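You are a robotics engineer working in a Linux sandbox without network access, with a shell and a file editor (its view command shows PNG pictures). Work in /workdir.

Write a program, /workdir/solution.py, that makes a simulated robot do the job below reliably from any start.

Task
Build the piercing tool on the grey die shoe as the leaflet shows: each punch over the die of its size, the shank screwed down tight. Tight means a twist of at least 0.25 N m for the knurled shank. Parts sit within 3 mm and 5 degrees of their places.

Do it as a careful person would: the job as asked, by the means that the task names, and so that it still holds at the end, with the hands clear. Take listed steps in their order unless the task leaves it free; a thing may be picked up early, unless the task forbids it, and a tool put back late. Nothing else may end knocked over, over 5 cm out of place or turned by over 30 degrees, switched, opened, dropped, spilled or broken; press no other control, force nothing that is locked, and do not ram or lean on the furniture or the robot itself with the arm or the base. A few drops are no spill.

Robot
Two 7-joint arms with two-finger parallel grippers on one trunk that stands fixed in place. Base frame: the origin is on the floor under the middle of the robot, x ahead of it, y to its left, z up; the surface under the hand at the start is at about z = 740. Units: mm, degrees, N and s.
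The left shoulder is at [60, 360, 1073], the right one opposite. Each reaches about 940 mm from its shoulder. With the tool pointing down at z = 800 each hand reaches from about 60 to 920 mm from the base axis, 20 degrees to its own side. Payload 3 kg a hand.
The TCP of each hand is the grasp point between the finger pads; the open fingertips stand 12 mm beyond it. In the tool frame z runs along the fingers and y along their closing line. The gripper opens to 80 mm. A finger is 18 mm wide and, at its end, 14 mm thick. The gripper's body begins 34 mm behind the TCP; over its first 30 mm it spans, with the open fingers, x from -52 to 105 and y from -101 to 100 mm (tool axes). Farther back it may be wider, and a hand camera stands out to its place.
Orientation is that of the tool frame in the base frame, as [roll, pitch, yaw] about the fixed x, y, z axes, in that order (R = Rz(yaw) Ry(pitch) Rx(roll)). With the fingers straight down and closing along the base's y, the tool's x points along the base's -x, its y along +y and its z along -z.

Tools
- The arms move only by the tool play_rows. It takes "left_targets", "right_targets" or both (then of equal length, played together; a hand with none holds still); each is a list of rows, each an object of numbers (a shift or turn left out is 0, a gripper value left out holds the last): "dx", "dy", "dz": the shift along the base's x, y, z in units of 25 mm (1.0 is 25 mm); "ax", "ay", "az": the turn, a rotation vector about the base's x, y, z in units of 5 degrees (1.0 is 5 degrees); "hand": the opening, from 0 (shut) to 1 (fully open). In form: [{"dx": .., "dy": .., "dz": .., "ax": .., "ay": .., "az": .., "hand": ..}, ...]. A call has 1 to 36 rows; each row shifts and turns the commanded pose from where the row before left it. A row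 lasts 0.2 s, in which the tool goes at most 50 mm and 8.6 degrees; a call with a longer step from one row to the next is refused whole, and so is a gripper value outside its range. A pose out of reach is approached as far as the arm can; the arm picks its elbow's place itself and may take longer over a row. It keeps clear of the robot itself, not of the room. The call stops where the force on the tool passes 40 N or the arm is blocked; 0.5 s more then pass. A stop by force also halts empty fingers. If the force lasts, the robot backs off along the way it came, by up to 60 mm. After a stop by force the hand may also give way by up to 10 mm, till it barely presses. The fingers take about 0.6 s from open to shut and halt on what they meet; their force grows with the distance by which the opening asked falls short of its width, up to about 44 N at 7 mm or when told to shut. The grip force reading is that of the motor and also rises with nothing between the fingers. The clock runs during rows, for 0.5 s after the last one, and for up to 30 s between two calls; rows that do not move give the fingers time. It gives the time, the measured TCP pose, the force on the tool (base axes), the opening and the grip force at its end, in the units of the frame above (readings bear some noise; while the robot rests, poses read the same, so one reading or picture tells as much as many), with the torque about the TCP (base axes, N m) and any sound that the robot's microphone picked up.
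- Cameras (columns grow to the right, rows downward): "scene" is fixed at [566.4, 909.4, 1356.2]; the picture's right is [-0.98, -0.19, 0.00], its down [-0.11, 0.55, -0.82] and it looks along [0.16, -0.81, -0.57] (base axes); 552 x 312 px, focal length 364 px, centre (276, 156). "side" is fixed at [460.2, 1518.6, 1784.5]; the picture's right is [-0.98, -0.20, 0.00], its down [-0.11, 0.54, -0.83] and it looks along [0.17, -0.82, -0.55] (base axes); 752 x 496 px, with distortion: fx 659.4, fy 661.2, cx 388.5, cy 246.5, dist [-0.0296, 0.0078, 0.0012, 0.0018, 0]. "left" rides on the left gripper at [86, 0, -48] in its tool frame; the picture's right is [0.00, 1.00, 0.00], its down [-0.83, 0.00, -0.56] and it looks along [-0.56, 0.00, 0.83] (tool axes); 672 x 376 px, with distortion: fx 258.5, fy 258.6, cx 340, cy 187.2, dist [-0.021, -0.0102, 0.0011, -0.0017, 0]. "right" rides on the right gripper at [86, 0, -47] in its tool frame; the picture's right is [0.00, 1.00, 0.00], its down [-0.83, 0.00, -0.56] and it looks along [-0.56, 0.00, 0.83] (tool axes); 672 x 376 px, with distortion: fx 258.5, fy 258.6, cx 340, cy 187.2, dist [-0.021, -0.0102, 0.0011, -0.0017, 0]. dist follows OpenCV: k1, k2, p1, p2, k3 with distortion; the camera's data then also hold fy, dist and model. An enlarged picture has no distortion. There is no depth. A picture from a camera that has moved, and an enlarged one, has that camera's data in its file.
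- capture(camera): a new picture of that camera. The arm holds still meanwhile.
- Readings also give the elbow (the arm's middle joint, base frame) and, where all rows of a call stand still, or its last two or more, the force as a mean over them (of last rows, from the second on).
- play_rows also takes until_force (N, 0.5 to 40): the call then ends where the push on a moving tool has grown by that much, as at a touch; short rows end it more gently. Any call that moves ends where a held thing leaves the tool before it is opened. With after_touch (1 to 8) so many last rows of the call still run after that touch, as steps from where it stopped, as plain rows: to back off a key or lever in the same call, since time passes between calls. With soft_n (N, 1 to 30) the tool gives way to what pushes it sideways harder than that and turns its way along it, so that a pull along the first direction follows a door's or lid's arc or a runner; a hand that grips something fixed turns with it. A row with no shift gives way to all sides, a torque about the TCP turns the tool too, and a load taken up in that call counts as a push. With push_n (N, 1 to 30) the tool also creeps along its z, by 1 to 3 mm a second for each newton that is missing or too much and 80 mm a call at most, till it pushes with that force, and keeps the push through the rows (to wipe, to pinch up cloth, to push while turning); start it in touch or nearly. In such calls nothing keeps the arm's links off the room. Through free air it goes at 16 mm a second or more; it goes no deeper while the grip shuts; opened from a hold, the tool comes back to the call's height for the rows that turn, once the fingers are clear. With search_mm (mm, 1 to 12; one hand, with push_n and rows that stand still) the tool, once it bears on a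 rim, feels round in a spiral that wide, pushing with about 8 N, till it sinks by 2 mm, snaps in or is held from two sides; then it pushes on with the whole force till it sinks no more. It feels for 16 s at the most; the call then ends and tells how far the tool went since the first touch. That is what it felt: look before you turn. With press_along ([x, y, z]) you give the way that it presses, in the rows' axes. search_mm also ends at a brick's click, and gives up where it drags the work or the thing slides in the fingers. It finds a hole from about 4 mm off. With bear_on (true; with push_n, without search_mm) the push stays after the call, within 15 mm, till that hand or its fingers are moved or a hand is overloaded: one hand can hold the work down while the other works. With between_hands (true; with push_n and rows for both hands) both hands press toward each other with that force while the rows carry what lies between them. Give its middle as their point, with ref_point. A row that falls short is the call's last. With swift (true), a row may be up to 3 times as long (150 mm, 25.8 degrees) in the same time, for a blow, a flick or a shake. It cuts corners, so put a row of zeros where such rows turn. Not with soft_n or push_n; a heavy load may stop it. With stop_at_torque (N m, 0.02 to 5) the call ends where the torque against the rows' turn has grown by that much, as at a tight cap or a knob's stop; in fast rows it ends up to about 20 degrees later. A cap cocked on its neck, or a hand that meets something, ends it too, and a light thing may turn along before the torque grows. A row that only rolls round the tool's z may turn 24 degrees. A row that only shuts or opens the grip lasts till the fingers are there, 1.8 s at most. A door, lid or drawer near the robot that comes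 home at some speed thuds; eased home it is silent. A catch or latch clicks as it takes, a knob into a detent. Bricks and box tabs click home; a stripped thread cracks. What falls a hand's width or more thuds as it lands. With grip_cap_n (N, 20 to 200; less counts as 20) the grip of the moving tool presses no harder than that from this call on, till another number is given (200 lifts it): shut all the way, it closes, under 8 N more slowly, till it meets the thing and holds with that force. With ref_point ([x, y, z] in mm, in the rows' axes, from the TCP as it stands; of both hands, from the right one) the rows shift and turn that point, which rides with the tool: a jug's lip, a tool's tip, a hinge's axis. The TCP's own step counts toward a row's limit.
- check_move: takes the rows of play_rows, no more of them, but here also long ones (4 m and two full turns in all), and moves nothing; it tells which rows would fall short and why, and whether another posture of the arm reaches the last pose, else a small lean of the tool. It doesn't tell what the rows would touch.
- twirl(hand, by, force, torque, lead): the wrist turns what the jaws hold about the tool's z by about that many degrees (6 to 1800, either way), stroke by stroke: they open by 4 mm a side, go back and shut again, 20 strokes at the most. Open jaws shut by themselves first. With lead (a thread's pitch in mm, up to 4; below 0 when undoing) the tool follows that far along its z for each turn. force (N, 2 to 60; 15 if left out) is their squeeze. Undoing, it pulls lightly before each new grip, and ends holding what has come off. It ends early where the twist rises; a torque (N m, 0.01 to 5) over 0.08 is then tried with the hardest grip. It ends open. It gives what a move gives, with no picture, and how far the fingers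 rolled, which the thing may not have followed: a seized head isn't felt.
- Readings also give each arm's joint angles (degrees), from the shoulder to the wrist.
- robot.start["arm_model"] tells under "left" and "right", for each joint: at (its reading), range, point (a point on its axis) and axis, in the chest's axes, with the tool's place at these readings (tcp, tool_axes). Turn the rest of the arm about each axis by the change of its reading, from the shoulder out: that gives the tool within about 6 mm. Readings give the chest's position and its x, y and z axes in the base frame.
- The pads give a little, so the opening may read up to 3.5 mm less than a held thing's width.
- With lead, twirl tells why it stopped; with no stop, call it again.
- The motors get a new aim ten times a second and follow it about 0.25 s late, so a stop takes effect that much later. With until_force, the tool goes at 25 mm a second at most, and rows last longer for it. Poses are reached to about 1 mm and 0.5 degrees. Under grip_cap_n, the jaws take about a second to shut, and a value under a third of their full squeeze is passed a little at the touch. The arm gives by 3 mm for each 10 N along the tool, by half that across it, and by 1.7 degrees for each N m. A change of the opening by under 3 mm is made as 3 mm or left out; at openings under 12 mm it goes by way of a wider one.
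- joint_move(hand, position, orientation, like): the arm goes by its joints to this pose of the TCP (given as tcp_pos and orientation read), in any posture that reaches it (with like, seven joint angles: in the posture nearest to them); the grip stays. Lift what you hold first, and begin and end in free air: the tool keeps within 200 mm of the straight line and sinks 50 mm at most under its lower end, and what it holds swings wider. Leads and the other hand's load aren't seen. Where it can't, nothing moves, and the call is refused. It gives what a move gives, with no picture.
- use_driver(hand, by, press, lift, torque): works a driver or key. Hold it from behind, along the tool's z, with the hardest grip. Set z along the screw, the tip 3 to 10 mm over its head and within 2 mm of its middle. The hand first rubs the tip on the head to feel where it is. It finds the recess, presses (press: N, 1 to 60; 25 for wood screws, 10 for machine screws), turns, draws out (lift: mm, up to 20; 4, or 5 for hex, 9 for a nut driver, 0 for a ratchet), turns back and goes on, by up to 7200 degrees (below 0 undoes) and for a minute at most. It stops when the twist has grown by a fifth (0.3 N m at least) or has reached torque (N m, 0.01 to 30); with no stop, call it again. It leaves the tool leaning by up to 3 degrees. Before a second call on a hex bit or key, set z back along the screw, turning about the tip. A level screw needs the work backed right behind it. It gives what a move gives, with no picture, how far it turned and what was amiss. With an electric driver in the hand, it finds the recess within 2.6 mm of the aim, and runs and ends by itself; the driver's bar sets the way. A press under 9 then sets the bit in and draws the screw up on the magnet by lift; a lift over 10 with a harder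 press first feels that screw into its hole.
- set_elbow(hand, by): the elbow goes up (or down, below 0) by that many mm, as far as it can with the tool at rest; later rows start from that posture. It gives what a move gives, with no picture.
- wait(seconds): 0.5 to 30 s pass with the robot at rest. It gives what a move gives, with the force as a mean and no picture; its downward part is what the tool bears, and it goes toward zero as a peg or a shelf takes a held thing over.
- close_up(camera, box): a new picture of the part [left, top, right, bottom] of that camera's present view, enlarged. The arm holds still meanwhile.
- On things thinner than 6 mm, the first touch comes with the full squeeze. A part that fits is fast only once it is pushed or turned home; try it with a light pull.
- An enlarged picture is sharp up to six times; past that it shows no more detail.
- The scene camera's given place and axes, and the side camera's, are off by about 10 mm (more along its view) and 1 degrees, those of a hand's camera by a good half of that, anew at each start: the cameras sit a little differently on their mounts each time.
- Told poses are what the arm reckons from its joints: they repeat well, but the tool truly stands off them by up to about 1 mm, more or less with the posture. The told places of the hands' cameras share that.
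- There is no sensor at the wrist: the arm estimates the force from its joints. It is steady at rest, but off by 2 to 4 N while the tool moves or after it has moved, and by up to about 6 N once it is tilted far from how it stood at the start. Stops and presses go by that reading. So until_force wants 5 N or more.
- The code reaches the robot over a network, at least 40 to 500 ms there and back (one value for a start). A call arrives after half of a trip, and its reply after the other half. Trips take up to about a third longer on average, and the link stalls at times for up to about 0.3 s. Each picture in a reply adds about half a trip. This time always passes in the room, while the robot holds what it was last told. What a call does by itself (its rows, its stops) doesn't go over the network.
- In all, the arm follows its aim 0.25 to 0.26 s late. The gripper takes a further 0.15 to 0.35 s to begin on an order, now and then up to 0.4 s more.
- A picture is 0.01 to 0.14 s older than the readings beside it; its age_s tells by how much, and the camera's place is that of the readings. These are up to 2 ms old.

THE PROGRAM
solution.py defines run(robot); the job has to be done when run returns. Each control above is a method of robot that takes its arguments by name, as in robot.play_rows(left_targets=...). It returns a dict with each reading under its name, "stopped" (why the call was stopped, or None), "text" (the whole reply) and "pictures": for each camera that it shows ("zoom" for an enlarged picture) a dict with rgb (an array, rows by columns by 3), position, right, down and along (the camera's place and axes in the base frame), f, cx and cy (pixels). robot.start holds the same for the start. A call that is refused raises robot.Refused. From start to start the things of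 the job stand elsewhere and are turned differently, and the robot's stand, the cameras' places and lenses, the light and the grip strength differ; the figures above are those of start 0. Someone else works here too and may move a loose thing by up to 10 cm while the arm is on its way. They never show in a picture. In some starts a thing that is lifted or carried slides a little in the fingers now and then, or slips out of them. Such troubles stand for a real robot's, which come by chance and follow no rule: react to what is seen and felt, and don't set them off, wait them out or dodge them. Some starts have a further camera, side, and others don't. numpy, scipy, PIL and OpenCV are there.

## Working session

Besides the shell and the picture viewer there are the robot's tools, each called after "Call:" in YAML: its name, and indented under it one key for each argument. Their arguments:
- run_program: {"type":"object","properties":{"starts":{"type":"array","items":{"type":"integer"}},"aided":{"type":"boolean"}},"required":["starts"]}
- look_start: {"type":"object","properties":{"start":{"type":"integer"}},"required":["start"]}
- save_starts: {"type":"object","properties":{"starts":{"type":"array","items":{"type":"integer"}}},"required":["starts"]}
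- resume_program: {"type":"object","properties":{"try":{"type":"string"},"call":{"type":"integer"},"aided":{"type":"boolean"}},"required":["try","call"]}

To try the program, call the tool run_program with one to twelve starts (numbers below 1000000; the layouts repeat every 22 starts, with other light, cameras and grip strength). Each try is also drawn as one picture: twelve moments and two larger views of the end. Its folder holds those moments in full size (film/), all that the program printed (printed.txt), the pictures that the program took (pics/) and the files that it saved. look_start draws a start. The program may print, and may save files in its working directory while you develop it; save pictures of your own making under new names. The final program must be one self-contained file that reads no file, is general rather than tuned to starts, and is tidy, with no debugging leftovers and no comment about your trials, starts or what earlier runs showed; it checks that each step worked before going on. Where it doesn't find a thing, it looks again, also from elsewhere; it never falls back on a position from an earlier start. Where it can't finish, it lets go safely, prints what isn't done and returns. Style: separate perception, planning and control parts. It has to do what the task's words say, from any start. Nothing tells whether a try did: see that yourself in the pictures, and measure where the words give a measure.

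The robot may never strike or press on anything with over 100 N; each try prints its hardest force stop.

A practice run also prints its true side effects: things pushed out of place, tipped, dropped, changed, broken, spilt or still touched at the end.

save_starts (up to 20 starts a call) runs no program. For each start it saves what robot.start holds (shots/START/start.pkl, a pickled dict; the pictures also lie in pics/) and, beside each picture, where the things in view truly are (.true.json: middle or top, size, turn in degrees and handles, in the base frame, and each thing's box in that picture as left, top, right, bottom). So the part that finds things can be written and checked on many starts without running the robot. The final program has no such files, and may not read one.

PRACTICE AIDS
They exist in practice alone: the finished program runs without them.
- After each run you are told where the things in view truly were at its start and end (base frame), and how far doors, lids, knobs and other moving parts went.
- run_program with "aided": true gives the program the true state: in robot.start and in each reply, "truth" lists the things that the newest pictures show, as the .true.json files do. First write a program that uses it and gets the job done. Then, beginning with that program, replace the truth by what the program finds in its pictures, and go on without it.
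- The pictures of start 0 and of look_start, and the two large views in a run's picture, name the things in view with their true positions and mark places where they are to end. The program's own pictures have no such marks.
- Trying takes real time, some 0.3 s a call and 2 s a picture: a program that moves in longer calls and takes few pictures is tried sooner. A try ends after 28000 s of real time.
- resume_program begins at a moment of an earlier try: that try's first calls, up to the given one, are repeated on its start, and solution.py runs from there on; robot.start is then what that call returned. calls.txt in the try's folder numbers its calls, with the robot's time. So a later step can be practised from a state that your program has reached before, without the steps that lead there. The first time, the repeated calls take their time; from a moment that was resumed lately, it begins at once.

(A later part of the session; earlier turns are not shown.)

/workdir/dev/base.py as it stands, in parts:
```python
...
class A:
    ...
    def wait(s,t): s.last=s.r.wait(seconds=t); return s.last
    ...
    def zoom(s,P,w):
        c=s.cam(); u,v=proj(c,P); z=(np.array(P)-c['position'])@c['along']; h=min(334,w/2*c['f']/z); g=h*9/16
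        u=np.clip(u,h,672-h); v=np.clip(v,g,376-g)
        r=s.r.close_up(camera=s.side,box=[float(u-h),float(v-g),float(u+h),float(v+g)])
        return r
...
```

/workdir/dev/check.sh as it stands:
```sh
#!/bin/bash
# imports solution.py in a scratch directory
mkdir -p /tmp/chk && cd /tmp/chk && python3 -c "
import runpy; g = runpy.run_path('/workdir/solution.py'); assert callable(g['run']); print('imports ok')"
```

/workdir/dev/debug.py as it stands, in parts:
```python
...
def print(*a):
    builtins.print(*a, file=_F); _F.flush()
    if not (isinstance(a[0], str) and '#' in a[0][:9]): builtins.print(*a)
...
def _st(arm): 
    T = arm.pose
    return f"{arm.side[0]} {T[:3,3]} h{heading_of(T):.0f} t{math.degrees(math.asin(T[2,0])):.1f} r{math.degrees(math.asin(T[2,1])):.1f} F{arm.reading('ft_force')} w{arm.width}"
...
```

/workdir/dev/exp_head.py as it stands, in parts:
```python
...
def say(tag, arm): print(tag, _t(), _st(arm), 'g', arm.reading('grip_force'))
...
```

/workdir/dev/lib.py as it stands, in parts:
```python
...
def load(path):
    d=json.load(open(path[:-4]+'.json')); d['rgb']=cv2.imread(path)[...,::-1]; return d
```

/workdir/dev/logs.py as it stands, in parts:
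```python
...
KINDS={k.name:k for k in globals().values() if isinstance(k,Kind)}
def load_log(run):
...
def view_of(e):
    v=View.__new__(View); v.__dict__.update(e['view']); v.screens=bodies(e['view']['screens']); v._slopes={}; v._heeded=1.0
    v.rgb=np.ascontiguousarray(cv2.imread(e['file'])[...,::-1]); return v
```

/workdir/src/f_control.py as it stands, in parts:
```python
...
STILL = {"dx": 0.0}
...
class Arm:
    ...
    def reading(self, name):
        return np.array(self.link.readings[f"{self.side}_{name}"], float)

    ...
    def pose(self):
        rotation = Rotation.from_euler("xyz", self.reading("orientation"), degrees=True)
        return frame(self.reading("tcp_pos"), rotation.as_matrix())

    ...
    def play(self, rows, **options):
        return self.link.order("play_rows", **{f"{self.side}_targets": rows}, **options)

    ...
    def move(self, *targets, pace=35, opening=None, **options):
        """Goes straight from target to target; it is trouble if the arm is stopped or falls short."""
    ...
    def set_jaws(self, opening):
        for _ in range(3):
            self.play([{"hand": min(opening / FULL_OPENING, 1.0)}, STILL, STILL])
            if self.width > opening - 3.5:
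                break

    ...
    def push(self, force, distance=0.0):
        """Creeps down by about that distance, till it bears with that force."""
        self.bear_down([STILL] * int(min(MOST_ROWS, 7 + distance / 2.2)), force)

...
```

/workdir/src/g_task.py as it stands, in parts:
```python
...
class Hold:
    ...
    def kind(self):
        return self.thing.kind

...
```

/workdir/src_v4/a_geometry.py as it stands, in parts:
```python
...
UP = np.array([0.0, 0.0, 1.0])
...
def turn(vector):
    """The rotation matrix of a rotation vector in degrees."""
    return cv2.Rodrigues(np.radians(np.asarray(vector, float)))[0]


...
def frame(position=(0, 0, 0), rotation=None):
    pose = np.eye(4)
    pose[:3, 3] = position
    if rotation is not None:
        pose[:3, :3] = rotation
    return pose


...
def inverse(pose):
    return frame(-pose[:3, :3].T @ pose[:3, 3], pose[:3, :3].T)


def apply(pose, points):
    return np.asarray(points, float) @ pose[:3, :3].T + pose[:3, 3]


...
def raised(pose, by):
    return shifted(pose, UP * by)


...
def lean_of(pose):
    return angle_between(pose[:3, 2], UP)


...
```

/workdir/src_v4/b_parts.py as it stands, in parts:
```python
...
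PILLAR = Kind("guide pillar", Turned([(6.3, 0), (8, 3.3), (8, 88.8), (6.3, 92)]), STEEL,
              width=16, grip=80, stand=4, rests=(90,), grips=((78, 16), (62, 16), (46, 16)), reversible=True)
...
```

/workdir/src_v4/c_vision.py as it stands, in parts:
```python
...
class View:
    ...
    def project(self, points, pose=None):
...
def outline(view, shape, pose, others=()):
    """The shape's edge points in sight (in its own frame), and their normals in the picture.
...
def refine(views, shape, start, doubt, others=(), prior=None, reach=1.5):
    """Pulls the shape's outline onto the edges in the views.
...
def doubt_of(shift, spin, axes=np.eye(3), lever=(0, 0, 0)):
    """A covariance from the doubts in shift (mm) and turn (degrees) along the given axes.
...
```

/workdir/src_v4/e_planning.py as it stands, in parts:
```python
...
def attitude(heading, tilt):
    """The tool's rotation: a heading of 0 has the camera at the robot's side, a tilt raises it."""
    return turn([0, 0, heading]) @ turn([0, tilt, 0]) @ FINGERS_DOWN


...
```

```bash
cd /workdir && grep -n "!" runs/047_start71/log.txt | cut -c1-260 | tail -8; n=$(grep -n "!" runs/047_start71/log.txt | grep -iv "changed by as much\|first touch" | head -1 | cut -d: -f1); sed -n "$((n-22)),$((n+16))p" runs/047_start71/log.txt | cut -c1-200
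```

```text
145: 192.0 #107   ! ['the left tool went since the first touch: [-0.3, 0.0, -4.3]', 'stopped in row 4 (left hand): it sank and bears again, or is held from two sides; the commanded pose is now the measured one']
194: 310.9 #168   ! ['the left tool went since the first touch: [-2.1, -0.3, -0.9]', 'stopped in row 4 (left hand): it sank and bears again, or is held from two sides; the commanded pose is now the measured one']
202: 328.8 #177   ! ["stopped in row 5 (left hand): the force on the tool changed by as much as was asked; the commanded pose now lies on the row's line, as far along as the tool got"]
205: 332.7 #179   ! ["stopped in row 5 (left hand): the force on the tool changed by as much as was asked; the commanded pose now lies on the row's line, as far along as the tool got"]
214: 347.2 #188   ! ["stopped in row 5 (left hand): the force on the tool changed by as much as was asked; the commanded pose now lies on the row's line, as far along as the tool got"]
217: 351.1 #190   ! ["stopped in row 5 (left hand): the force on the tool changed by as much as was asked; the commanded pose now lies on the row's line, as far along as the tool got"]
221: 356.5 #193   ! ["stopped in row 4 (left hand): the force on the tool changed by as much as was asked; the commanded pose now lies on the row's line, as far along as the tool got"]
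348: 656.7 #347   ! ['stopped in row 1 (right hand): the force on the tool passed its limit at 114 N (the readings are from after the stop); the commanded pose is now the measured one']
 601.3 #316   push 6 l [791.  130.  831.2] h-90 t0.1 r-0.0 F[0.1 1.1 2.8] w51.7
 603.4 #317   push 6 l [791.  130.  831.2] h-90 t0.1 r-0.0 F[0.1 0.9 2.9] w51.7
 605.6 #318   push 12 l [791.  130.  831.2] h-90 t0.1 r-0.0 F[-2.9  2.   9.4] w51.7
 607.7 #319   push 1 l [789.6 130.5 831.4] h-90 t0.2 r-0.2 F[ 1.1  1.5 -1.7] w51.7
 613.0 #323   fit top plate 0.69 n387 [789.62 130.64 812.5 ] d[-0.69  0.64  0.44] y-89.8 l0.1
 613.0 #323 PLAN large punch right cost 32 twist -180 tilt 28 at [ 820.91 -209.51  811.06] w17 lean 0 
 617.8 #324   travel l [ 680.   520.  1000.4] h14 t-0.0 r-0.2 F[ 0.6  0.4 -2. ] w79.6 [-10  20  -5 103   2  58  -2]
 625.0 #325   travel r [ 822.1 -210.   834. ] h-169 t28.0 r0.1 F[ 0.2 -0.9 -1. ] w30.8 [  -3   51   15   89  -32   15 -158]
 625.0 #326   fit large punch 0.69 n120 [ 820.   -210.38  744.52] d[-0.91 -0.87  0.46] y-89.9 l0.2
 626.6 #327   settle r [ 819.7 -209.8  835. ] h-169 t28.0 r0.1 F[ 0.3 -0.9 -1.4] w30.8 off [-0.29  0.51  0.12]
 633.3 #332   settle r [ 819.6 -210.5  810.9] h-169 t27.9 r-0.3 F[ 0.7 -0.2 -2.5] w30.8 off [-0.39 -0.19 -0.16]
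 636.1 #333   grip r [ 819.7 -210.2  811.3] h-169 t27.9 r-0.3 F[ 0.7 -0.1 -2.7] w16.1 25.0 M [ 0.16  0.03 -0.03]
 636.1 #334   fit large punch 0.60 n96 [ 819.96 -210.43  744.38] d[-0.03 -0.12  0.32] y-89.9 l0.5
 636.1 #334   took r [ 819.7 -210.2  811.3] h-169 t27.9 r-0.3 F[ 0.7 -0.1 -2.7] w16.1 grip 25.0 held [-31.38   0.53  59.53]
 642.4 #336   travel r [789.5 115.2 907.3] h-150 t28.1 r-0.4 F[-0.8 -0.9 -1.1] w16.1 [  20   64   24   55  -32   38 -164]
 642.4 #337   held large punch 0.74 n129 [790.22 115.12 840.54] d[ 0.45 -0.57  0.36] y-71.1 l0.5
 642.4 #338   guide top plate 0.71 n364 [789.89 130.14 812.79] d[-0.42  0.15  0.74] y-89.7 l0.2
 647.9 #342   settle r [789.  114.3 898.3] h-150 t27.6 r-0.9 F[ 0.  -1.1 -2.2] w16.1 off [-0.38 -0.65  0.8 ]
 650.0 #343   push 6 r [789.2 114.7 877.6] h-150 t27.6 r-0.9 F[-1.6 -1.7 -0.6] w16.1
 652.4 #344   lower r [789.6 114.3 846.1] h-150 t27.6 r-0.9 F[-0.7 -0.8 -0.4] w16.1
 654.5 #345   push 6 r [789.6 114.6 843.5] h-149 t28.0 r-0.4 F[-1.4 -0.9  5.1] w16.1
 656.7 #346   push 1 r [789.6 114.6 843.6] h-149 t27.7 r-0.6 F[-0.9 -0.6  0.3] w16.1
 656.7 #347   ! ['stopped in row 1 (right hand): the force on the tool passed its limit at 114 N (the readings are from after the stop); the commanded pose is now the measured one']
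 662.0 #350   settle r [792.  116.2 868.7] h-149 t28.9 r0.2 F[-0.6 -0.6 -2. ] w0.0 off [-0.13  0.14 -0.21]
 665.6 #351   push 10 r [792.3 116.5 852.8] h-149 t28.4 r0.1 F[ 0.5 -0.8  9.6] w0.0
 667.8 #352   push 1 r [791.4 116.3 852.8] h-149 t28.1 r0.1 F[0.8 0.  1.4] w0.0
 667.8 #352   proud 0.9
 671.2 #355   fit large punch 0.63 n94 [790.04 114.27 771.7 ] d[-0.31 -0.73  0.64] y-89.9 l0.1
 671.2 #355 PLAN small punch right cost 38 twist -180 tilt 38 at [ 820.81 -159.39  811.06] w13 lean 0 
 674.9 #356   travel r [ 821.3 -159.7  835.1] h-165 t38.0 r-0.1 F[-1.3 -0.2 -1.6] w26.8 [   4   52    7   89  -42    1 -146]
 674.9 #357   fit small punch 0.69 n85 [ 820.08 -160.2   744.  ] d[-0.73 -0.8  -0.06] y-89.9 l0.1
 676.5 #358   settle r [ 820.1 -159.8  835. ] h-165 t38.0 r-0.1 F[-1.4 -0.2 -1.7] w26.8 off [-0.07  0.41 -0.06]
 681.9 #362   settle r [ 820.2 -160.6  811.3] h-165 t37.9 r-0.2 F[-0.7 -1.3 -2.6] w26.8 off [ 0.03 -0.39  0.24]
 685.1 #363   grip r [ 820.2 -160.7  811.3] h-165 t37.9 r-0.2 F[-0.7 -1.4 -2.7] w12.1 24.4 M [ 0.12 -0.11 -0.06]
 685.1 #364   fit small punch 0.60 n63 [ 820.15 -160.19  744.4 ] d[-0.02  0.01  0.34] y-89.9 l0.1
 685.1 #364   took r [ 820.2 -160.7  811.3] h-165 t37.9 r-0.2 F[-0.7 -1.4 -2.7] w12.1 grip 24.4 held [-41.55   0.51  53.03]
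 691.2 #366   travel r [790.5 145.2 907.6] h-140 t38.1 r-0.2 F[-0.6 -1.1 -2. ] w12.1 [  18   68   30   55  -37   25 -171]
 691.2 #367   held small punch 0.61 n87 [790.57 145.89 840.69] d[0.13 0.12 0.42] y-64.9 l0.3
 691.2 #368   guide top plate 0.69 n222 [790.3  129.42 812.94] d[-0.01 -0.58  0.88] y-89.7 l0.0
```

```bash
cd /workdir && sed -n 270,276p runs/047_start66/calls.txt | cut -c1-400; ls runs/047_start66/film runs/047_start66/pics | head -30; grep "play_rows" runs/047_start66/calls.txt | head -2 | cut -c1-300
```

```text
270 471.8 s close_up
271 473.2 s play_rows
272 475.7 s play_rows
273 476.9 s play_rows
274 478.4 s play_rows
275 484.7 s play_rows
276 484.9 s capture
runs/047_start66/film:
00_0s.png
01_30s.png
02_68s.png
03_105s.png
04_145s.png
05_182s.png
06_228s.png
07_282s.png
08_350s.png
09_457s.png
10_574s.png
11_686s.png

runs/047_start66/pics:
000_left.json
000_left.png
000_right.json
000_right.png
000_scene.json
000_scene.png
000_side.json
000_side.png
003_left.json
003_left.png
004_left.json
004_left.png
005_zoom.json
005_zoom.png
008_zoom.json
1 2.8 s play_rows
2 4.3 s play_rows
```

```bash
cd /workdir && cat dev/exp.sh; ls dev; cat dev/exp_tail.py 2>/dev/null | head -60
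```

```text
#!/bin/bash
# dev/exp.sh RUN CALL file.py -> solution.py = src + debug + state of that try at that call + experiment's trial(job, robot)
cd /workdir; cat src/*.py dev/debug.py > solution.py
python3 - "$1" "$2" >> solution.py <<'P'
import pickle,sys,base64,zlib
start,S=pickle.load(open(f'runs/{sys.argv[1]}/states.pkl','rb')); n=int(sys.argv[2])
print(f"CALL={n}\nSTATE={base64.b64encode(zlib.compress(pickle.dumps((start,S[min(n,max(S))],[next((S[k]['parts'][i][0] for k in sorted(S,reverse=True) if k<=n and S[k]['parts'][i][0] is not None),None) for i in range(11)]))))!r}")
P
cat dev/exp_head.py "$3" >> solution.py; python3 -c "import ast;ast.parse(open('solution.py').read())"
dev/check.sh
ba0.py
ba1.py
base.py
build.sh
check.sh
col.py
col2.py
d_left.npy
d_right.npy
debug.py
drop.sh
drops.py
ed.py
exp.sh
exp_head.py
geo0.pkl
lib.py
logs.py
mounts0.pkl
proto_base.py
sheet.py
t1.py
t10.py
t11.py
t12.py
t13.py
t14.py
t2.py
t3.py
t4.py
t5.py
t6.py
t7.py
t8.py
t9.py
topview.py
v10.py
x_drop.py
x_go1.py
x_go2.py
```

```bash
cd /workdir && cat dev/exp_head.py; cat > /tmp/x66.py <<'EOF'
def trial(job, spy):
    arm = job.arms['left']
    for i in range(20):
        r = arm.play([{"dz": -2/25}, STILL, STILL, STILL])
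        say('step', _st(arm), arm.reading('moment'), arm.reading('joint angles').round())
        if np.linalg.norm(arm.reading('ft_force')) > 10: break
    spy.capture(camera='scene')
    spy.close_up(camera='scene', box=[100, 60, 330, 230])
    spy.capture(camera='left')
    r = job.arms['right']
    r.move(frame([760, -60, 900], turn([50, 0, 0]) @ attitude(90, 0)))
    spy.capture(camera='right')
EOF
dev/exp.sh 047_start66 271 /tmp/x66.py
```

```text
import base64, zlib
def restore(robot):
    start, st, FORMER = pickle.loads(zlib.decompress(base64.b64decode(STATE)))
    for p in start['pictures'].values(): p['rgb'] = np.full((376, 672, 3), 100, np.uint8)
    spy = _Spy(robot); spy.start = start; DBG['n'] = CALL
    job = Job(spy); b = job.bench
    for t, (pose, fitted) in zip(b.parts, st['parts']): t.pose, t.fitted = pose, fitted
    b.shoe.pose, b.rack.pose, b.holder = st['shoe'], st['rack'], st['holder']
    if b.holder is not None and b.holder.ndim == 2: b.holder = b.holder[:3, 3] - UP * SHANK.stand
    for t, (former, trace) in zip(b.parts, st.get('lost', [])): t.former, t.trace = former, trace
    for e in job.eyes.values(): e.mount, e.wood, e.on_tool = st['eyes'][e.side]
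    job.to_do = job.to_do[-st['todo']:]
    job.arms['left'].play([STILL])
    for t, former in zip(b.parts, FORMER):
        if t.pose is None and t.former is None:
            arm = min(job.arms.values(), key=lambda a: a.width); t.former, t.trace = former, arm.pose[:3, 3]
    return job, spy
def go_on(job, count=99):
    try:
        for step in LEAFLET[12 - len(job.to_do):][:count]: job.persist(job.fit, step)
        if count == 99: job.persist(job.tighten); job.clear()
    except Trouble as t: print('STOPPED', t)
def tr(spy, *names, cam='left'):
    r = spy.capture(camera=cam)
    print('    ', [(t['name'][-11:], t['centre'], t['yaw'], t['tilt']) for t in r['truth'] if any(n in t['name'] for n in names)])
def say(tag, arm): print(tag, _t(), _st(arm), 'g', arm.reading('grip_force'))
def part(job, kind, i=0): return [t for t in job.bench.parts if t.kind is kind][i]
def run(robot):
    try: trial(*restore(robot))
    finally:
        pickle.dump(LOG, open('log.pkl', 'wb')); pickle.dump((DBG.get('start'), STATES), open('states.pkl', 'wb'))
imports ok
```

Call:
resume_program:
  try: "047_start66"
  call: 271

```text
start 66: the program crashed; ended at 476 s after 2 calls; force stops 0; side effects: none; picture: runs/048_start66/film.png
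truly, at the start (base frame, mm): stripper plate middle [631.0, 409.0, 747.0], turned -70.0 degrees; top plate middle [730.0, 270.0, 748.0], turned -89.0 degrees; guide pillar middle [820.0, -60.0, 790.0], turned -90.0 degrees; small die button middle [712.0, 111.0, 748.0], turned -68.0 degrees; blue die spring middle [838.0, 308.0, 756.0], turned -67.0 degrees; small punch middle [820.0, -160.0, 777.0], turned -90.0 degrees; guide pillar middle [820.0, -110.0, 790.0], turned -90.0 degrees; large die button middle [723.0, -19.0, 748.0], turned -93.0 degrees; blue die spring middle [852.0, 361.0, 756.0], turned -76.0 degrees; large punch middle [820.0, -210.0, 777.0], turned -90.0 degrees; knurled shank middle [700.0, -180.0, 772.0], turned -90.0 degrees
truly, at the end (base frame, mm): stripper plate middle [790.0, 130.0, 773.0], turned -90.0 degrees; top plate middle [730.0, 270.0, 748.0], turned -89.0 degrees; guide pillar middle [790.0, 180.0, 792.0], turned -71.0 degrees; small die button middle [790.0, 145.0, 758.0], turned -67.0 degrees; blue die spring middle [863.0, 292.0, 755.0], turned -65.0 degrees; small punch middle [820.0, -160.0, 777.0], turned -90.0 degrees; guide pillar middle [790.0, 80.0, 792.0], turned -77.0 degrees; large die button middle [790.0, 115.0, 758.0], turned -83.0 degrees; blue die spring middle [789.0, 80.0, 796.0], turned -87.0 degrees; large punch middle [820.0, -210.0, 777.0], turned -90.0 degrees; knurled shank middle [700.0, -180.0, 772.0], turned -90.0 degrees; leaflet middle [1081.0, 239.0, 873.0], turned -103.0 degrees
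Traceback (most recent call last):
  File "solution.py", line 2164, in run
    try: trial(*restore(robot))
         ~~~~~^^^^^^^^^^^^^^^^^
  File "solution.py", line 2171, in trial
    say('step', _st(arm), arm.reading('moment'), arm.reading('joint angles').round())
    ~~~^^^^^^^^^^^^^^^^^^^^^^^^^^^^^^^^^^^^^^^^^^^^^^^^^^^^^^^^^^^^^^^^^^^^^^^^^^^^^^
TypeError: say() takes 2 positional arguments but 4 were given
```

```bash
cd /workdir && cat > /tmp/x66.py <<'EOF'
def trial(job, spy):
    arm = job.arms['left']
    arm.play([{"dz": -20/25}, STILL, STILL, STILL])
    for i in range(12):
        r = arm.play([{"dz": -2/25}, STILL, STILL, STILL])
        print('step', _st(arm), arm.reading('moment'))
        if np.linalg.norm(arm.reading('ft_force')) > 10: break
    spy.close_up(camera='scene', box=[100, 60, 330, 230])
    spy.capture(camera='left')
EOF
dev/exp.sh 047_start66 271 /tmp/x66.py
```

```text
imports ok
```

Call:
resume_program:
  try: "047_start66"
  call: 271

```text
start 66: the program ran to its end; ended at 486 s after 11 calls; force stops 0; side effects: pt pillar0 is still touched; picture: runs/049_start66/film.png
truly, at the start (base frame, mm): stripper plate middle [631.0, 409.0, 747.0], turned -70.0 degrees; top plate middle [730.0, 270.0, 748.0], turned -89.0 degrees; guide pillar middle [820.0, -60.0, 790.0], turned -90.0 degrees; small die button middle [712.0, 111.0, 748.0], turned -68.0 degrees; blue die spring middle [838.0, 308.0, 756.0], turned -67.0 degrees; small punch middle [820.0, -160.0, 777.0], turned -90.0 degrees; guide pillar middle [820.0, -110.0, 790.0], turned -90.0 degrees; large die button middle [723.0, -19.0, 748.0], turned -93.0 degrees; blue die spring middle [852.0, 361.0, 756.0], turned -76.0 degrees; large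 punch middle [820.0, -210.0, 777.0], turned -90.0 degrees; knurled shank middle [700.0, -180.0, 772.0], turned -90.0 degrees
truly, at the end (base frame, mm): stripper plate middle [790.0, 130.0, 773.0], turned -90.0 degrees; top plate middle [730.0, 270.0, 748.0], turned -89.0 degrees; guide pillar middle [789.0, 180.0, 792.0], turned -71.0 degrees; blue die spring middle [863.0, 292.0, 755.0], turned -65.0 degrees; small punch middle [820.0, -160.0, 777.0], turned -90.0 degrees; guide pillar middle [790.0, 80.0, 792.0], turned -77.0 degrees; blue die spring middle [789.0, 80.0, 796.0], turned -87.0 degrees; large punch middle [820.0, -210.0, 777.0], turned -90.0 degrees; knurled shank middle [700.0, -180.0, 772.0], turned -90.0 degrees; leaflet middle [1081.0, 239.0, 873.0], turned -103.0 degrees
step l [859.9 290.2 773.8] h-155 t43.4 r0.7 F[0.2 0.6 4. ] w42.9 [-0.63  0.44  0.12]
step l [860.1 290.3 772.6] h-155 t43.2 r0.9 F[1.2 1.3 5.7] w42.9 [-0.81  0.61  0.17]
step l [860.4 290.5 771.4] h-155 t42.9 r1.2 F[1.7 0.7 6.4] w42.9 [-0.85  0.69  0.25]
step l [860.7 290.6 770.4] h-155 t42.8 r1.3 F[1.3 0.4 7.2] w42.9 [-0.94  0.71  0.25]
step l [860.4 290.5 769. ] h-155 t42.5 r1.5 F[2.4 0.7 8.2] w42.9 [-1.04  0.78  0.3 ]
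step l [861.3 290.1 767.9] h-155 t42.3 r1.8 F[1.8 1.8 9.6] w42.9 [-1.26  0.85  0.22]
step l [861.1 289.6 767. ] h-155 t42.0 r2.0 F[ 2.3  1.6 10.6] w42.9 [-1.39  0.95  0.26]
```

```bash
cd /workdir; cat > /tmp/x71.py <<'EOF'
def trial(job, spy):
    arm = job.arms['right']
    say('start', arm)
    arm.set_jaws(25)
    say('opened', arm)
    base = arm.pose
    stops = 0
    for i in range(60):
        arm.play([{"hand": 19 / 80}, STILL, STILL])
        arm.push(1 + i % 3)
        r = arm.play([{"hand": 27 / 80}, STILL, STILL])
        if r['stopped']: stops += 1; print(i, r['stopped'][:100]); say('  ', arm)
    say(f'end {stops}', arm)
EOF
dev/exp.sh 047_start71 346 /tmp/x71.py
```

```text
imports ok
```

Call:
resume_program:
  try: "047_start71"
  call: 346

```text
start 71: the program ran to its end; ended at 993 s after 182 calls; force stops 1, the hardest at 114 N; side effects: pt top is still touched; picture: runs/050_start71/film.png
truly, at the start (base frame, mm): stripper plate middle [675.0, 410.0, 747.0], turned -80.0 degrees; top plate middle [702.0, 250.0, 748.0], turned -57.0 degrees; guide pillar middle [820.0, -60.0, 790.0], turned -90.0 degrees; small die button middle [613.0, -23.0, 748.0], turned -102.0 degrees; blue die spring middle [827.0, 318.0, 756.0], turned -75.0 degrees; small punch middle [820.0, -160.0, 777.0], turned -90.0 degrees; guide pillar middle [820.0, -110.0, 790.0], turned -90.0 degrees; large die button middle [585.0, 22.0, 748.0], turned -96.0 degrees; blue die spring middle [750.0, 441.0, 756.0], turned -112.0 degrees; large punch middle [820.0, -210.0, 777.0], turned -90.0 degrees; knurled shank middle [700.0, -180.0, 772.0], turned -90.0 degrees
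truly, at the end (base frame, mm): stripper plate middle [790.0, 129.0, 773.0], turned -90.0 degrees; top plate middle [791.0, 128.0, 820.0], turned -90.0 degrees; guide pillar middle [791.0, 179.0, 792.0], turned -68.0 degrees; small die button middle [790.0, 145.0, 758.0], turned -68.0 degrees; blue die spring middle [791.0, 179.0, 796.0], turned -74.0 degrees; small punch middle [820.0, -160.0, 777.0], turned -90.0 degrees; guide pillar middle [790.0, 79.0, 792.0], turned -69.0 degrees; large die button middle [790.0, 115.0, 758.0], turned -70.0 degrees; blue die spring middle [791.0, 79.0, 796.0], turned -126.0 degrees; large punch middle [791.0, 114.0, 804.0], turned -79.0 degrees; knurled shank middle [700.0, -180.0, 772.0], turned -90.0 degrees; leaflet middle [990.0, 197.0, 873.0], turned -91.0 degrees
start  657.6 #347 r [793.2 115.7 851.6] h-149 t28.9 r-0.7 F[-0.3  0.3 -2.3] w16.3 g 24.7
opened  659.3 #348 r [793.2 115.7 851.7] h-149 t28.9 r-0.7 F[ 0.1 -0.1 -1.5] w25.3 g 0.1
end 0  992.5 #528 r [792.9 114.8 843.8] h-149 t28.9 r-0.2 F[-1.8 -0.2  2.6] w26.6 g 0.0
```

```bash
cd /workdir && sed -n 343,349p runs/047_start71/calls.txt; cat > solution.py <<'EOF'
def show(r):
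    print(r['time'], r['right_tcp_pos'], r['right_ft_force'], r['right_grip_width'], [(t['name'][-9:], t['centre'], t['tilt']) for t in r.get('truth') or [] if abs(t['centre'][0]-790)<5])
def run(robot):
    show(robot.start)
    for i in range(6):
        show(robot.capture(camera='scene'))
    r = robot.play_rows(right_targets=[{'dx': 0}]*3); print(r['stopped']); show(r)
EOF
```

```text
343 650.0 s play_rows
344 652.4 s play_rows
345 654.5 s play_rows
346 656.7 s play_rows
347 657.6 s play_rows
348 659.1 s play_rows
349 660.9 s play_rows
```

Call:
resume_program:
  try: "047_start71"
  call: 346
  aided: true

```text
start 71: the program crashed; ended at 658 s after 1 calls; force stops 0; side effects: pt punch1 is still touched; picture: runs/051_start71/film.png
truly, at the start (base frame, mm): stripper plate middle [675.0, 410.0, 747.0], turned -80.0 degrees; top plate middle [702.0, 250.0, 748.0], turned -57.0 degrees; guide pillar middle [820.0, -60.0, 790.0], turned -90.0 degrees; small die button middle [613.0, -23.0, 748.0], turned -102.0 degrees; blue die spring middle [827.0, 318.0, 756.0], turned -75.0 degrees; small punch middle [820.0, -160.0, 777.0], turned -90.0 degrees; guide pillar middle [820.0, -110.0, 790.0], turned -90.0 degrees; large die button middle [585.0, 22.0, 748.0], turned -96.0 degrees; blue die spring middle [750.0, 441.0, 756.0], turned -112.0 degrees; large punch middle [820.0, -210.0, 777.0], turned -90.0 degrees; knurled shank middle [700.0, -180.0, 772.0], turned -90.0 degrees
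truly, at the end (base frame, mm): stripper plate middle [790.0, 129.0, 774.0], turned -90.0 degrees; top plate middle [789.0, 129.0, 821.0], turned -90.0 degrees; guide pillar middle [790.0, 179.0, 792.0], turned -65.0 degrees; blue die spring middle [789.0, 179.0, 797.0], turned -79.0 degrees; small punch middle [820.0, -160.0, 777.0], turned -90.0 degrees; guide pillar middle [790.0, 79.0, 792.0], turned -77.0 degrees; blue die spring middle [789.0, 79.0, 796.0], turned -129.0 degrees; large punch middle [789.0, 114.0, 815.0], turned -71.0 degrees; knurled shank middle [700.0, -180.0, 772.0], turned -90.0 degrees; leaflet middle [990.0, 197.0, 873.0], turned -91.0 degrees
656.7 [789.4, 114.4, 843.7] [-0.9, -0.6, 0.3] 16.1 [('per plate', [790.0, 130.0, 773.0], 0), ('top plate', [790.0, 130.0, 820.0], 0), ('de pillar', [790.0, 180.0, 792.0], 0), ('ie spring', [790.0, 180.0, 796.0], 0), ('de pillar', [790.0, 80.0, 792.0], 0), ('ie spring', [790.0, 79.0, 796.0], 0), ('rge punch', [790.0, 115.0, 809.0], 0)]
Traceback (most recent call last):
  File "solution.py", line 6, in run
    show(robot.capture(camera='scene'))
    ~~~~^^^^^^^^^^^^^^^^^^^^^^^^^^^^^^^
  File "solution.py", line 2, in show
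    print(r['time'], r['right_tcp_pos'], r['right_ft_force'], r['right_grip_width'], [(t['name'][-9:], t['centre'], t['tilt']) for t in r.get('truth') or [] if abs(t['centre'][0]-790)<5])
          ~^^^^^^^^
KeyError: 'time'
```

```bash
cd /workdir && cat > solution.py <<'EOF'
def state(robot):
    r = robot.close_up(camera='scene', box=[150, 60, 330, 200])
    return [(t['name'][-6:], t['centre'], t['yaw']) for t in r.get('truth') or [] if abs(t['centre'][0]-790)<5]
def run(robot):
    last = state(robot); print(last)
    for i in range(80):
        r = robot.wait(seconds=30)
        now = state(robot)
        d = [(b[0], b[2] - a[2]) for a, b in zip(last, now) if abs(b[2] - a[2]) > 1]
        if d: print(r['time'], d)
        last = now
    print(last)
EOF
```

```text
(no output)
```

Call:
resume_program:
  try: "047_start71"
  call: 356
  aided: true

```text
start 71: the program ran to its end; ended at 3163 s after 161 calls; force stops 1, the hardest at 114 N; side effects: none; picture: runs/052_start71/film.png
truly, at the start (base frame, mm): stripper plate middle [675.0, 410.0, 747.0], turned -80.0 degrees; top plate middle [702.0, 250.0, 748.0], turned -57.0 degrees; guide pillar middle [820.0, -60.0, 790.0], turned -90.0 degrees; small die button middle [613.0, -23.0, 748.0], turned -102.0 degrees; blue die spring middle [827.0, 318.0, 756.0], turned -75.0 degrees; small punch middle [820.0, -160.0, 777.0], turned -90.0 degrees; guide pillar middle [820.0, -110.0, 790.0], turned -90.0 degrees; large die button middle [585.0, 22.0, 748.0], turned -96.0 degrees; blue die spring middle [750.0, 441.0, 756.0], turned -112.0 degrees; large punch middle [820.0, -210.0, 777.0], turned -90.0 degrees; knurled shank middle [700.0, -180.0, 772.0], turned -90.0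 degrees
truly, at the end (base frame, mm): stripper plate middle [790.0, 129.0, 773.0], turned -90.0 degrees; top plate middle [790.0, 129.0, 820.0], turned -90.0 degrees; guide pillar middle [790.0, 180.0, 792.0], turned -66.0 degrees; blue die spring middle [790.0, 179.0, 796.0], turned -79.0 degrees; small punch middle [820.0, -160.0, 777.0], turned -90.0 degrees; guide pillar middle [790.0, 80.0, 792.0], turned -77.0 degrees; blue die spring middle [789.0, 79.0, 796.0], turned -129.0 degrees; large punch middle [790.0, 114.0, 804.0], turned -70.0 degrees; knurled shank middle [700.0, -180.0, 772.0], turned -90.0 degrees; leaflet middle [990.0, 197.0, 873.0], turned -91.0 degrees
[(' plate', [790.0, 129.0, 773.0], -90.0), (' plate', [790.0, 129.0, 820.0], -90.0), ('pillar', [790.0, 180.0, 792.0], -66.0), ('spring', [790.0, 179.0, 796.0], -79.0), ('pillar', [790.0, 80.0, 792.0], -77.0), ('spring', [789.0, 79.0, 796.0], -129.0), (' punch', [790.0, 114.0, 804.0], -70.0)]
[(' plate', [790.0, 129.0, 773.0], -90.0), (' plate', [790.0, 129.0, 820.0], -90.0), ('pillar', [790.0, 180.0, 792.0], -66.0), ('spring', [790.0, 179.0, 796.0], -79.0), ('pillar', [790.0, 80.0, 792.0], -77.0), ('spring', [789.0, 79.0, 796.0], -129.0), (' punch', [790.0, 114.0, 804.0], -70.0)]
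```

```bash
cd /workdir; cat dev/logs.py; cat dev/lib.py | head -30; cat > /tmp/h1.py <<'EOF'
exec(open('/workdir/dev/logs.py').read())
L = load_log('047_start71')
for e in L:
    if e['tag']=='held' and e['n'] in (164,171,183,210):
        v = view_of(e); kind = PILLAR
        held = inverse(v.tool) @ e['rough']
        across = v.tool[:3,1]; axes = np.stack([np.cross(across, UP), across, UP], 1)
        lever = apply(e['rough'], [0,0,46]) - v.tool[:3,3]
        out=[]
        for swing in (-6,-4,-2,0,2,4,6):
          for drop in (0,3):
            p = raised(v.tool @ frame(rotation=turn([0,swing,0])) @ held, -drop)
            m = refine([v], kind.shape, p, doubt_of([1,0.5,3],[0.5,4,0.5],axes,lever))
            out.append((round(m.score,2), swing, drop, (m.pose[:3,3]-e['rough'][:3,3]).round(1), round(lean_of(m.pose),1)))
        print(e['n'], round(e['score'],2)); [print('   ',o) for o in sorted(out,key=lambda o:-o[0])[:5]]
        if e['n'] in (164,210):
            im = cv2.resize(v.rgb, None, fx=2, fy=2)
            pts,_ = outline(v, kind.shape, e['pose'])
            for x,y in v.project(apply(e['pose'],pts)): cv2.circle(im,(int(2*x+1),int(2*y+1)),1,(255,0,0),-1)
            cv2.imwrite(f'/tmp/h{e["n"]}.png', im[:,350:1000,::-1])
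cv2.imwrite('/workdir/v/held71.png', np.hstack([cv2.imread('/tmp/h164.png'), cv2.imread('/tmp/h210.png')]))
EOF
python3 /tmp/h1.py
```

```text
exec(open('/workdir/dev/lib.py').read())
import hashlib, os
def bodies(spec):
    return [Body([globals()[n](**d) for n,d in sol], pose) for pose,sol in spec]
KINDS={k.name:k for k in globals().values() if isinstance(k,Kind)}
def load_log(run):
    run=glob.glob(f'/workdir/runs/{run}*')[0]
    cache=run+'/md5.pkl'
    if os.path.exists(cache): md=pickle.load(open(cache,'rb'))
    else:
        md={hashlib.md5(np.ascontiguousarray(cv2.imread(f)[...,::-1]).tobytes()).hexdigest():f for f in glob.glob(run+'/pics/*.png')}
        pickle.dump(md,open(cache,'wb'))
    L=pickle.load(open(run+'/log.pkl','rb'))
    for e in L: e['file']=md.get(e['md5'])
    return L
def view_of(e):
    v=View.__new__(View); v.__dict__.update(e['view']); v.screens=bodies(e['view']['screens']); v._slopes={}; v._heeded=1.0
    v.rgb=np.ascontiguousarray(cv2.imread(e['file'])[...,::-1]); return v
import glob,pickle,sys
exec(''.join(open(f).read() for f in sorted(glob.glob('/workdir/src/*.py'))))
np.set_printoptions(suppress=True,linewidth=200,precision=2)
def overlay(view,items,k=2,others=()):
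    im=cv2.resize(view.rgb[...,::-1],None,fx=k,fy=k,interpolation=cv2.INTER_CUBIC)
    for shape,pose in items:
        p,n=outline(view,shape,pose,others)
        for u in view.project(apply(pose,p)): cv2.circle(im,tuple(int(round(((c+.5)*k-.5)*16)) for c in u),12,(0,255,0),-1,cv2.LINE_AA,4)
    return im
def tile(ims,cols,out):
    h=max(i.shape[0] for i in ims); w=max(i.shape[1] for i in ims)
    ims=[cv2.copyMakeBorder(i,0,h-i.shape[0],0,w-i.shape[1],0) for i in ims]
    while len(ims)%cols: ims.append(ims[0]*0)
    cv2.imwrite(out,np.vstack([np.hstack(ims[i:i+cols]) for i in range(0,len(ims),cols)]))
import json
def load(path):
    d=json.load(open(path[:-4]+'.json')); d['rgb']=cv2.imread(path)[...,::-1]; return d
164 0.6
    (0.61, 0, 0, array([ 0.8, -0.5, -0.5]), 0.8)
    (0.6, -4, 0, array([ 0.5, -0.4, -0.4]), 0.5)
    (0.6, -2, 0, array([ 0.4, -0.4, -0.2]), 0.5)
    (0.59, -6, 3, array([-0. , -0.3, -3.5]), 0.5)
    (0.59, -4, 3, array([ 0.1, -0.4, -3.7]), 0.4)
171 0.61
    (0.63, -2, 0, array([ 0.7, -0.4,  0.6]), 0.6)
    (0.61, 0, 0, array([ 1.3, -0.5, -0. ]), 1.3)
    (0.6, -6, 0, array([ 0. , -0.3, -1.2]), 0.5)
    (0.59, -4, 0, array([ 0.1, -0.3, -1.3]), 0.4)
    (0.59, -4, 3, array([ 0.5, -0.3, -2.2]), 0.3)
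183 0.43
    (0.44, -6, 0, array([ 0. , -0.6, -0.9]), 0.2)
    (0.44, -4, 0, array([ 0.5, -0.9, -1.2]), 0.6)
    (0.42, -2, 0, array([ 0.6, -0.9, -1.4]), 0.8)
    (0.42, 0, 0, array([ 0.6, -1. , -1.3]), 0.8)
    (0.39, -6, 3, array([ 0.1, -0.5, -4.5]), 0.2)
210 0.82
    (0.83, -4, 0, array([ 0.4, -0.2,  0.4]), 0.1)
    (0.83, -2, 0, array([ 0.4, -0.2,  0.4]), 0.1)
    (0.83, 0, 0, array([ 0.4, -0.2,  0.4]), 0.1)
    (0.83, 2, 0, array([ 0.4, -0.2,  0.4]), 0.1)
    (0.82, -6, 0, array([ 0.5, -0.2,  0.5]), 0.1)
```

View /workdir/v/held71.png

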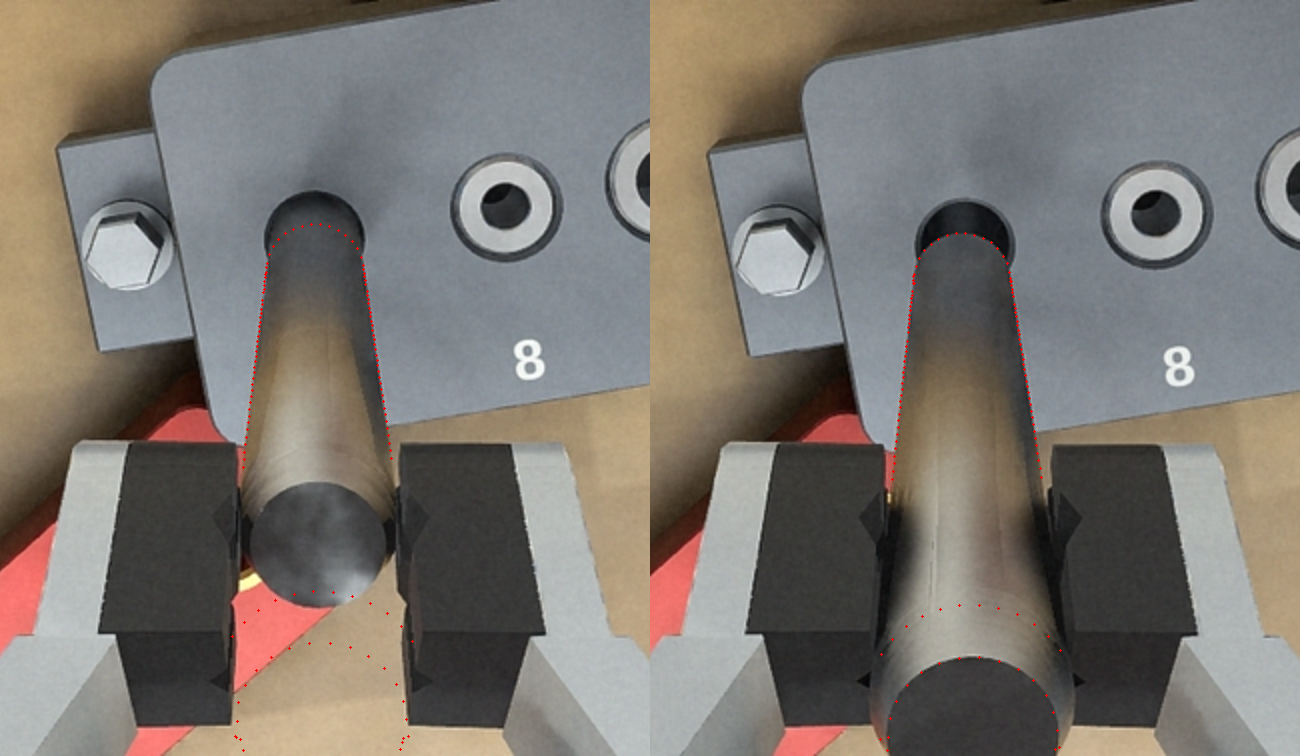

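```bash
cd /workdir; cat > /tmp/h2.py <<'EOF'
exec(open('/workdir/dev/logs.py').read())
import collections
S=collections.defaultdict(list)
for run in sorted(glob.glob('/workdir/runs/04[57]_*')+glob.glob('/workdir/runs/035_*')):
    name=run.split('/')[-1]
    try: L = load_log(name)
    except Exception as ex: print(name, ex); continue
    for e in L:
        if e['tag']=='held' and e['file']:
            view = view_of(e); kind = KINDS[e['kind']]
            shape, across, pose = kind.shape, view.tool[:3, 1], e['rough']
            axes = np.stack([np.cross(across, UP), across, UP], 1)
            lever = apply(pose, [0, 0, shape.height / 2]) - view.tool[:3, 3]
            doubt = doubt_of([0.3, 0.5, 2.5], [0.4, 1, 0.3], axes, lever)
            ms = [refine([view], shape, raised(pose, -d), doubt) for d in np.arange(0,23,2.0)]
            b = int(np.argmax([m.score for m in ms]))
            S[kind.name].append(ms[0].score)
            if ms[b].score > ms[0].score + 0.015: print(name, e['n'], kind.name, f'{ms[0].score:.2f} -> {ms[b].score:.2f}', (ms[b].pose-pose)[:3,3], 'old', round((e['pose']-pose)[2,3],1))
for k,v in S.items(): print(k, np.percentile(v,[0,5,25,50,100]))
EOF
python3 /tmp/h2.py
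```

```text
035_start49 325 top plate 0.09 -> 0.65 [-0.08  0.73 -5.01] old -5.0
045_start55 272 top plate 0.11 -> 0.60 [ 0.01  0.81 -6.3 ] old -6.3
045_start63 184 guide pillar 0.49 -> 0.74 [-0.16  0.03 -7.85] old -7.7
047_start71 100 large die button 0.14 -> 0.67 [-0.31  0.21 -2.39] old -2.4
047_start71 164 guide pillar 0.60 -> 0.70 [  0.22  -0.56 -20.05] old -0.5
047_start71 171 guide pillar 0.61 -> 0.70 [  0.7   -0.48 -18.44] old 0.2
047_start71 183 guide pillar 0.43 -> 0.63 [ -0.34  -0.35 -16.23] old -1.4
large die button [0.14 0.53 0.62 0.65 0.71]
small die button [0.48 0.54 0.57 0.61 0.74]
guide pillar [0.43 0.58 0.7  0.74 0.84]
stripper plate [0.46 0.49 0.51 0.55 0.62]
die spring [0.41 0.51 0.55 0.58 0.73]
top plate [0.09 0.38 0.58 0.62 0.67]
large punch [0.64 0.67 0.69 0.71 0.78]
small punch [0.54 0.54 0.6  0.63 0.72]
shank [0.4  0.42 0.46 0.48 0.57]
```

```bash
cd /workdir && python3 - <<'EOF'
import pickle,cv2,numpy as np,glob
s=pickle.load(open(sorted(glob.glob('shots/*/start.pkl'))[0],'rb'))
for k in ('left','right'): print(k, s['arm_model'][k]['range'], s['arm_model'][k]['axis'][6])
a=cv2.imread('start0/pics/000_scene.png'); b=cv2.imread(sorted(glob.glob('runs/049_start66/pics/*zoom.png'))[-1])
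a=cv2.resize(a,None,fx=2,fy=2,interpolation=cv2.INTER_CUBIC); b=cv2.resize(b,(a.shape[1],a.shape[0]))
cv2.imwrite('v/wr.png',np.vstack([a,b]))
EOF
```

```text
left [[-164.0, 164.0], [-99.0, 99.0], [-164.0, 164.0], [6.0, 174.0], [-164.0, 164.0], [-33.0, 179.0], [-209.0, 119.0]] [0.0008, 0.0002, 1.0]
right [[-164.0, 164.0], [-99.0, 99.0], [-164.0, 164.0], [6.0, 174.0], [-164.0, 164.0], [-33.0, 179.0], [-209.0, 119.0]] [0.0001, -0.0001, -1.0]
```

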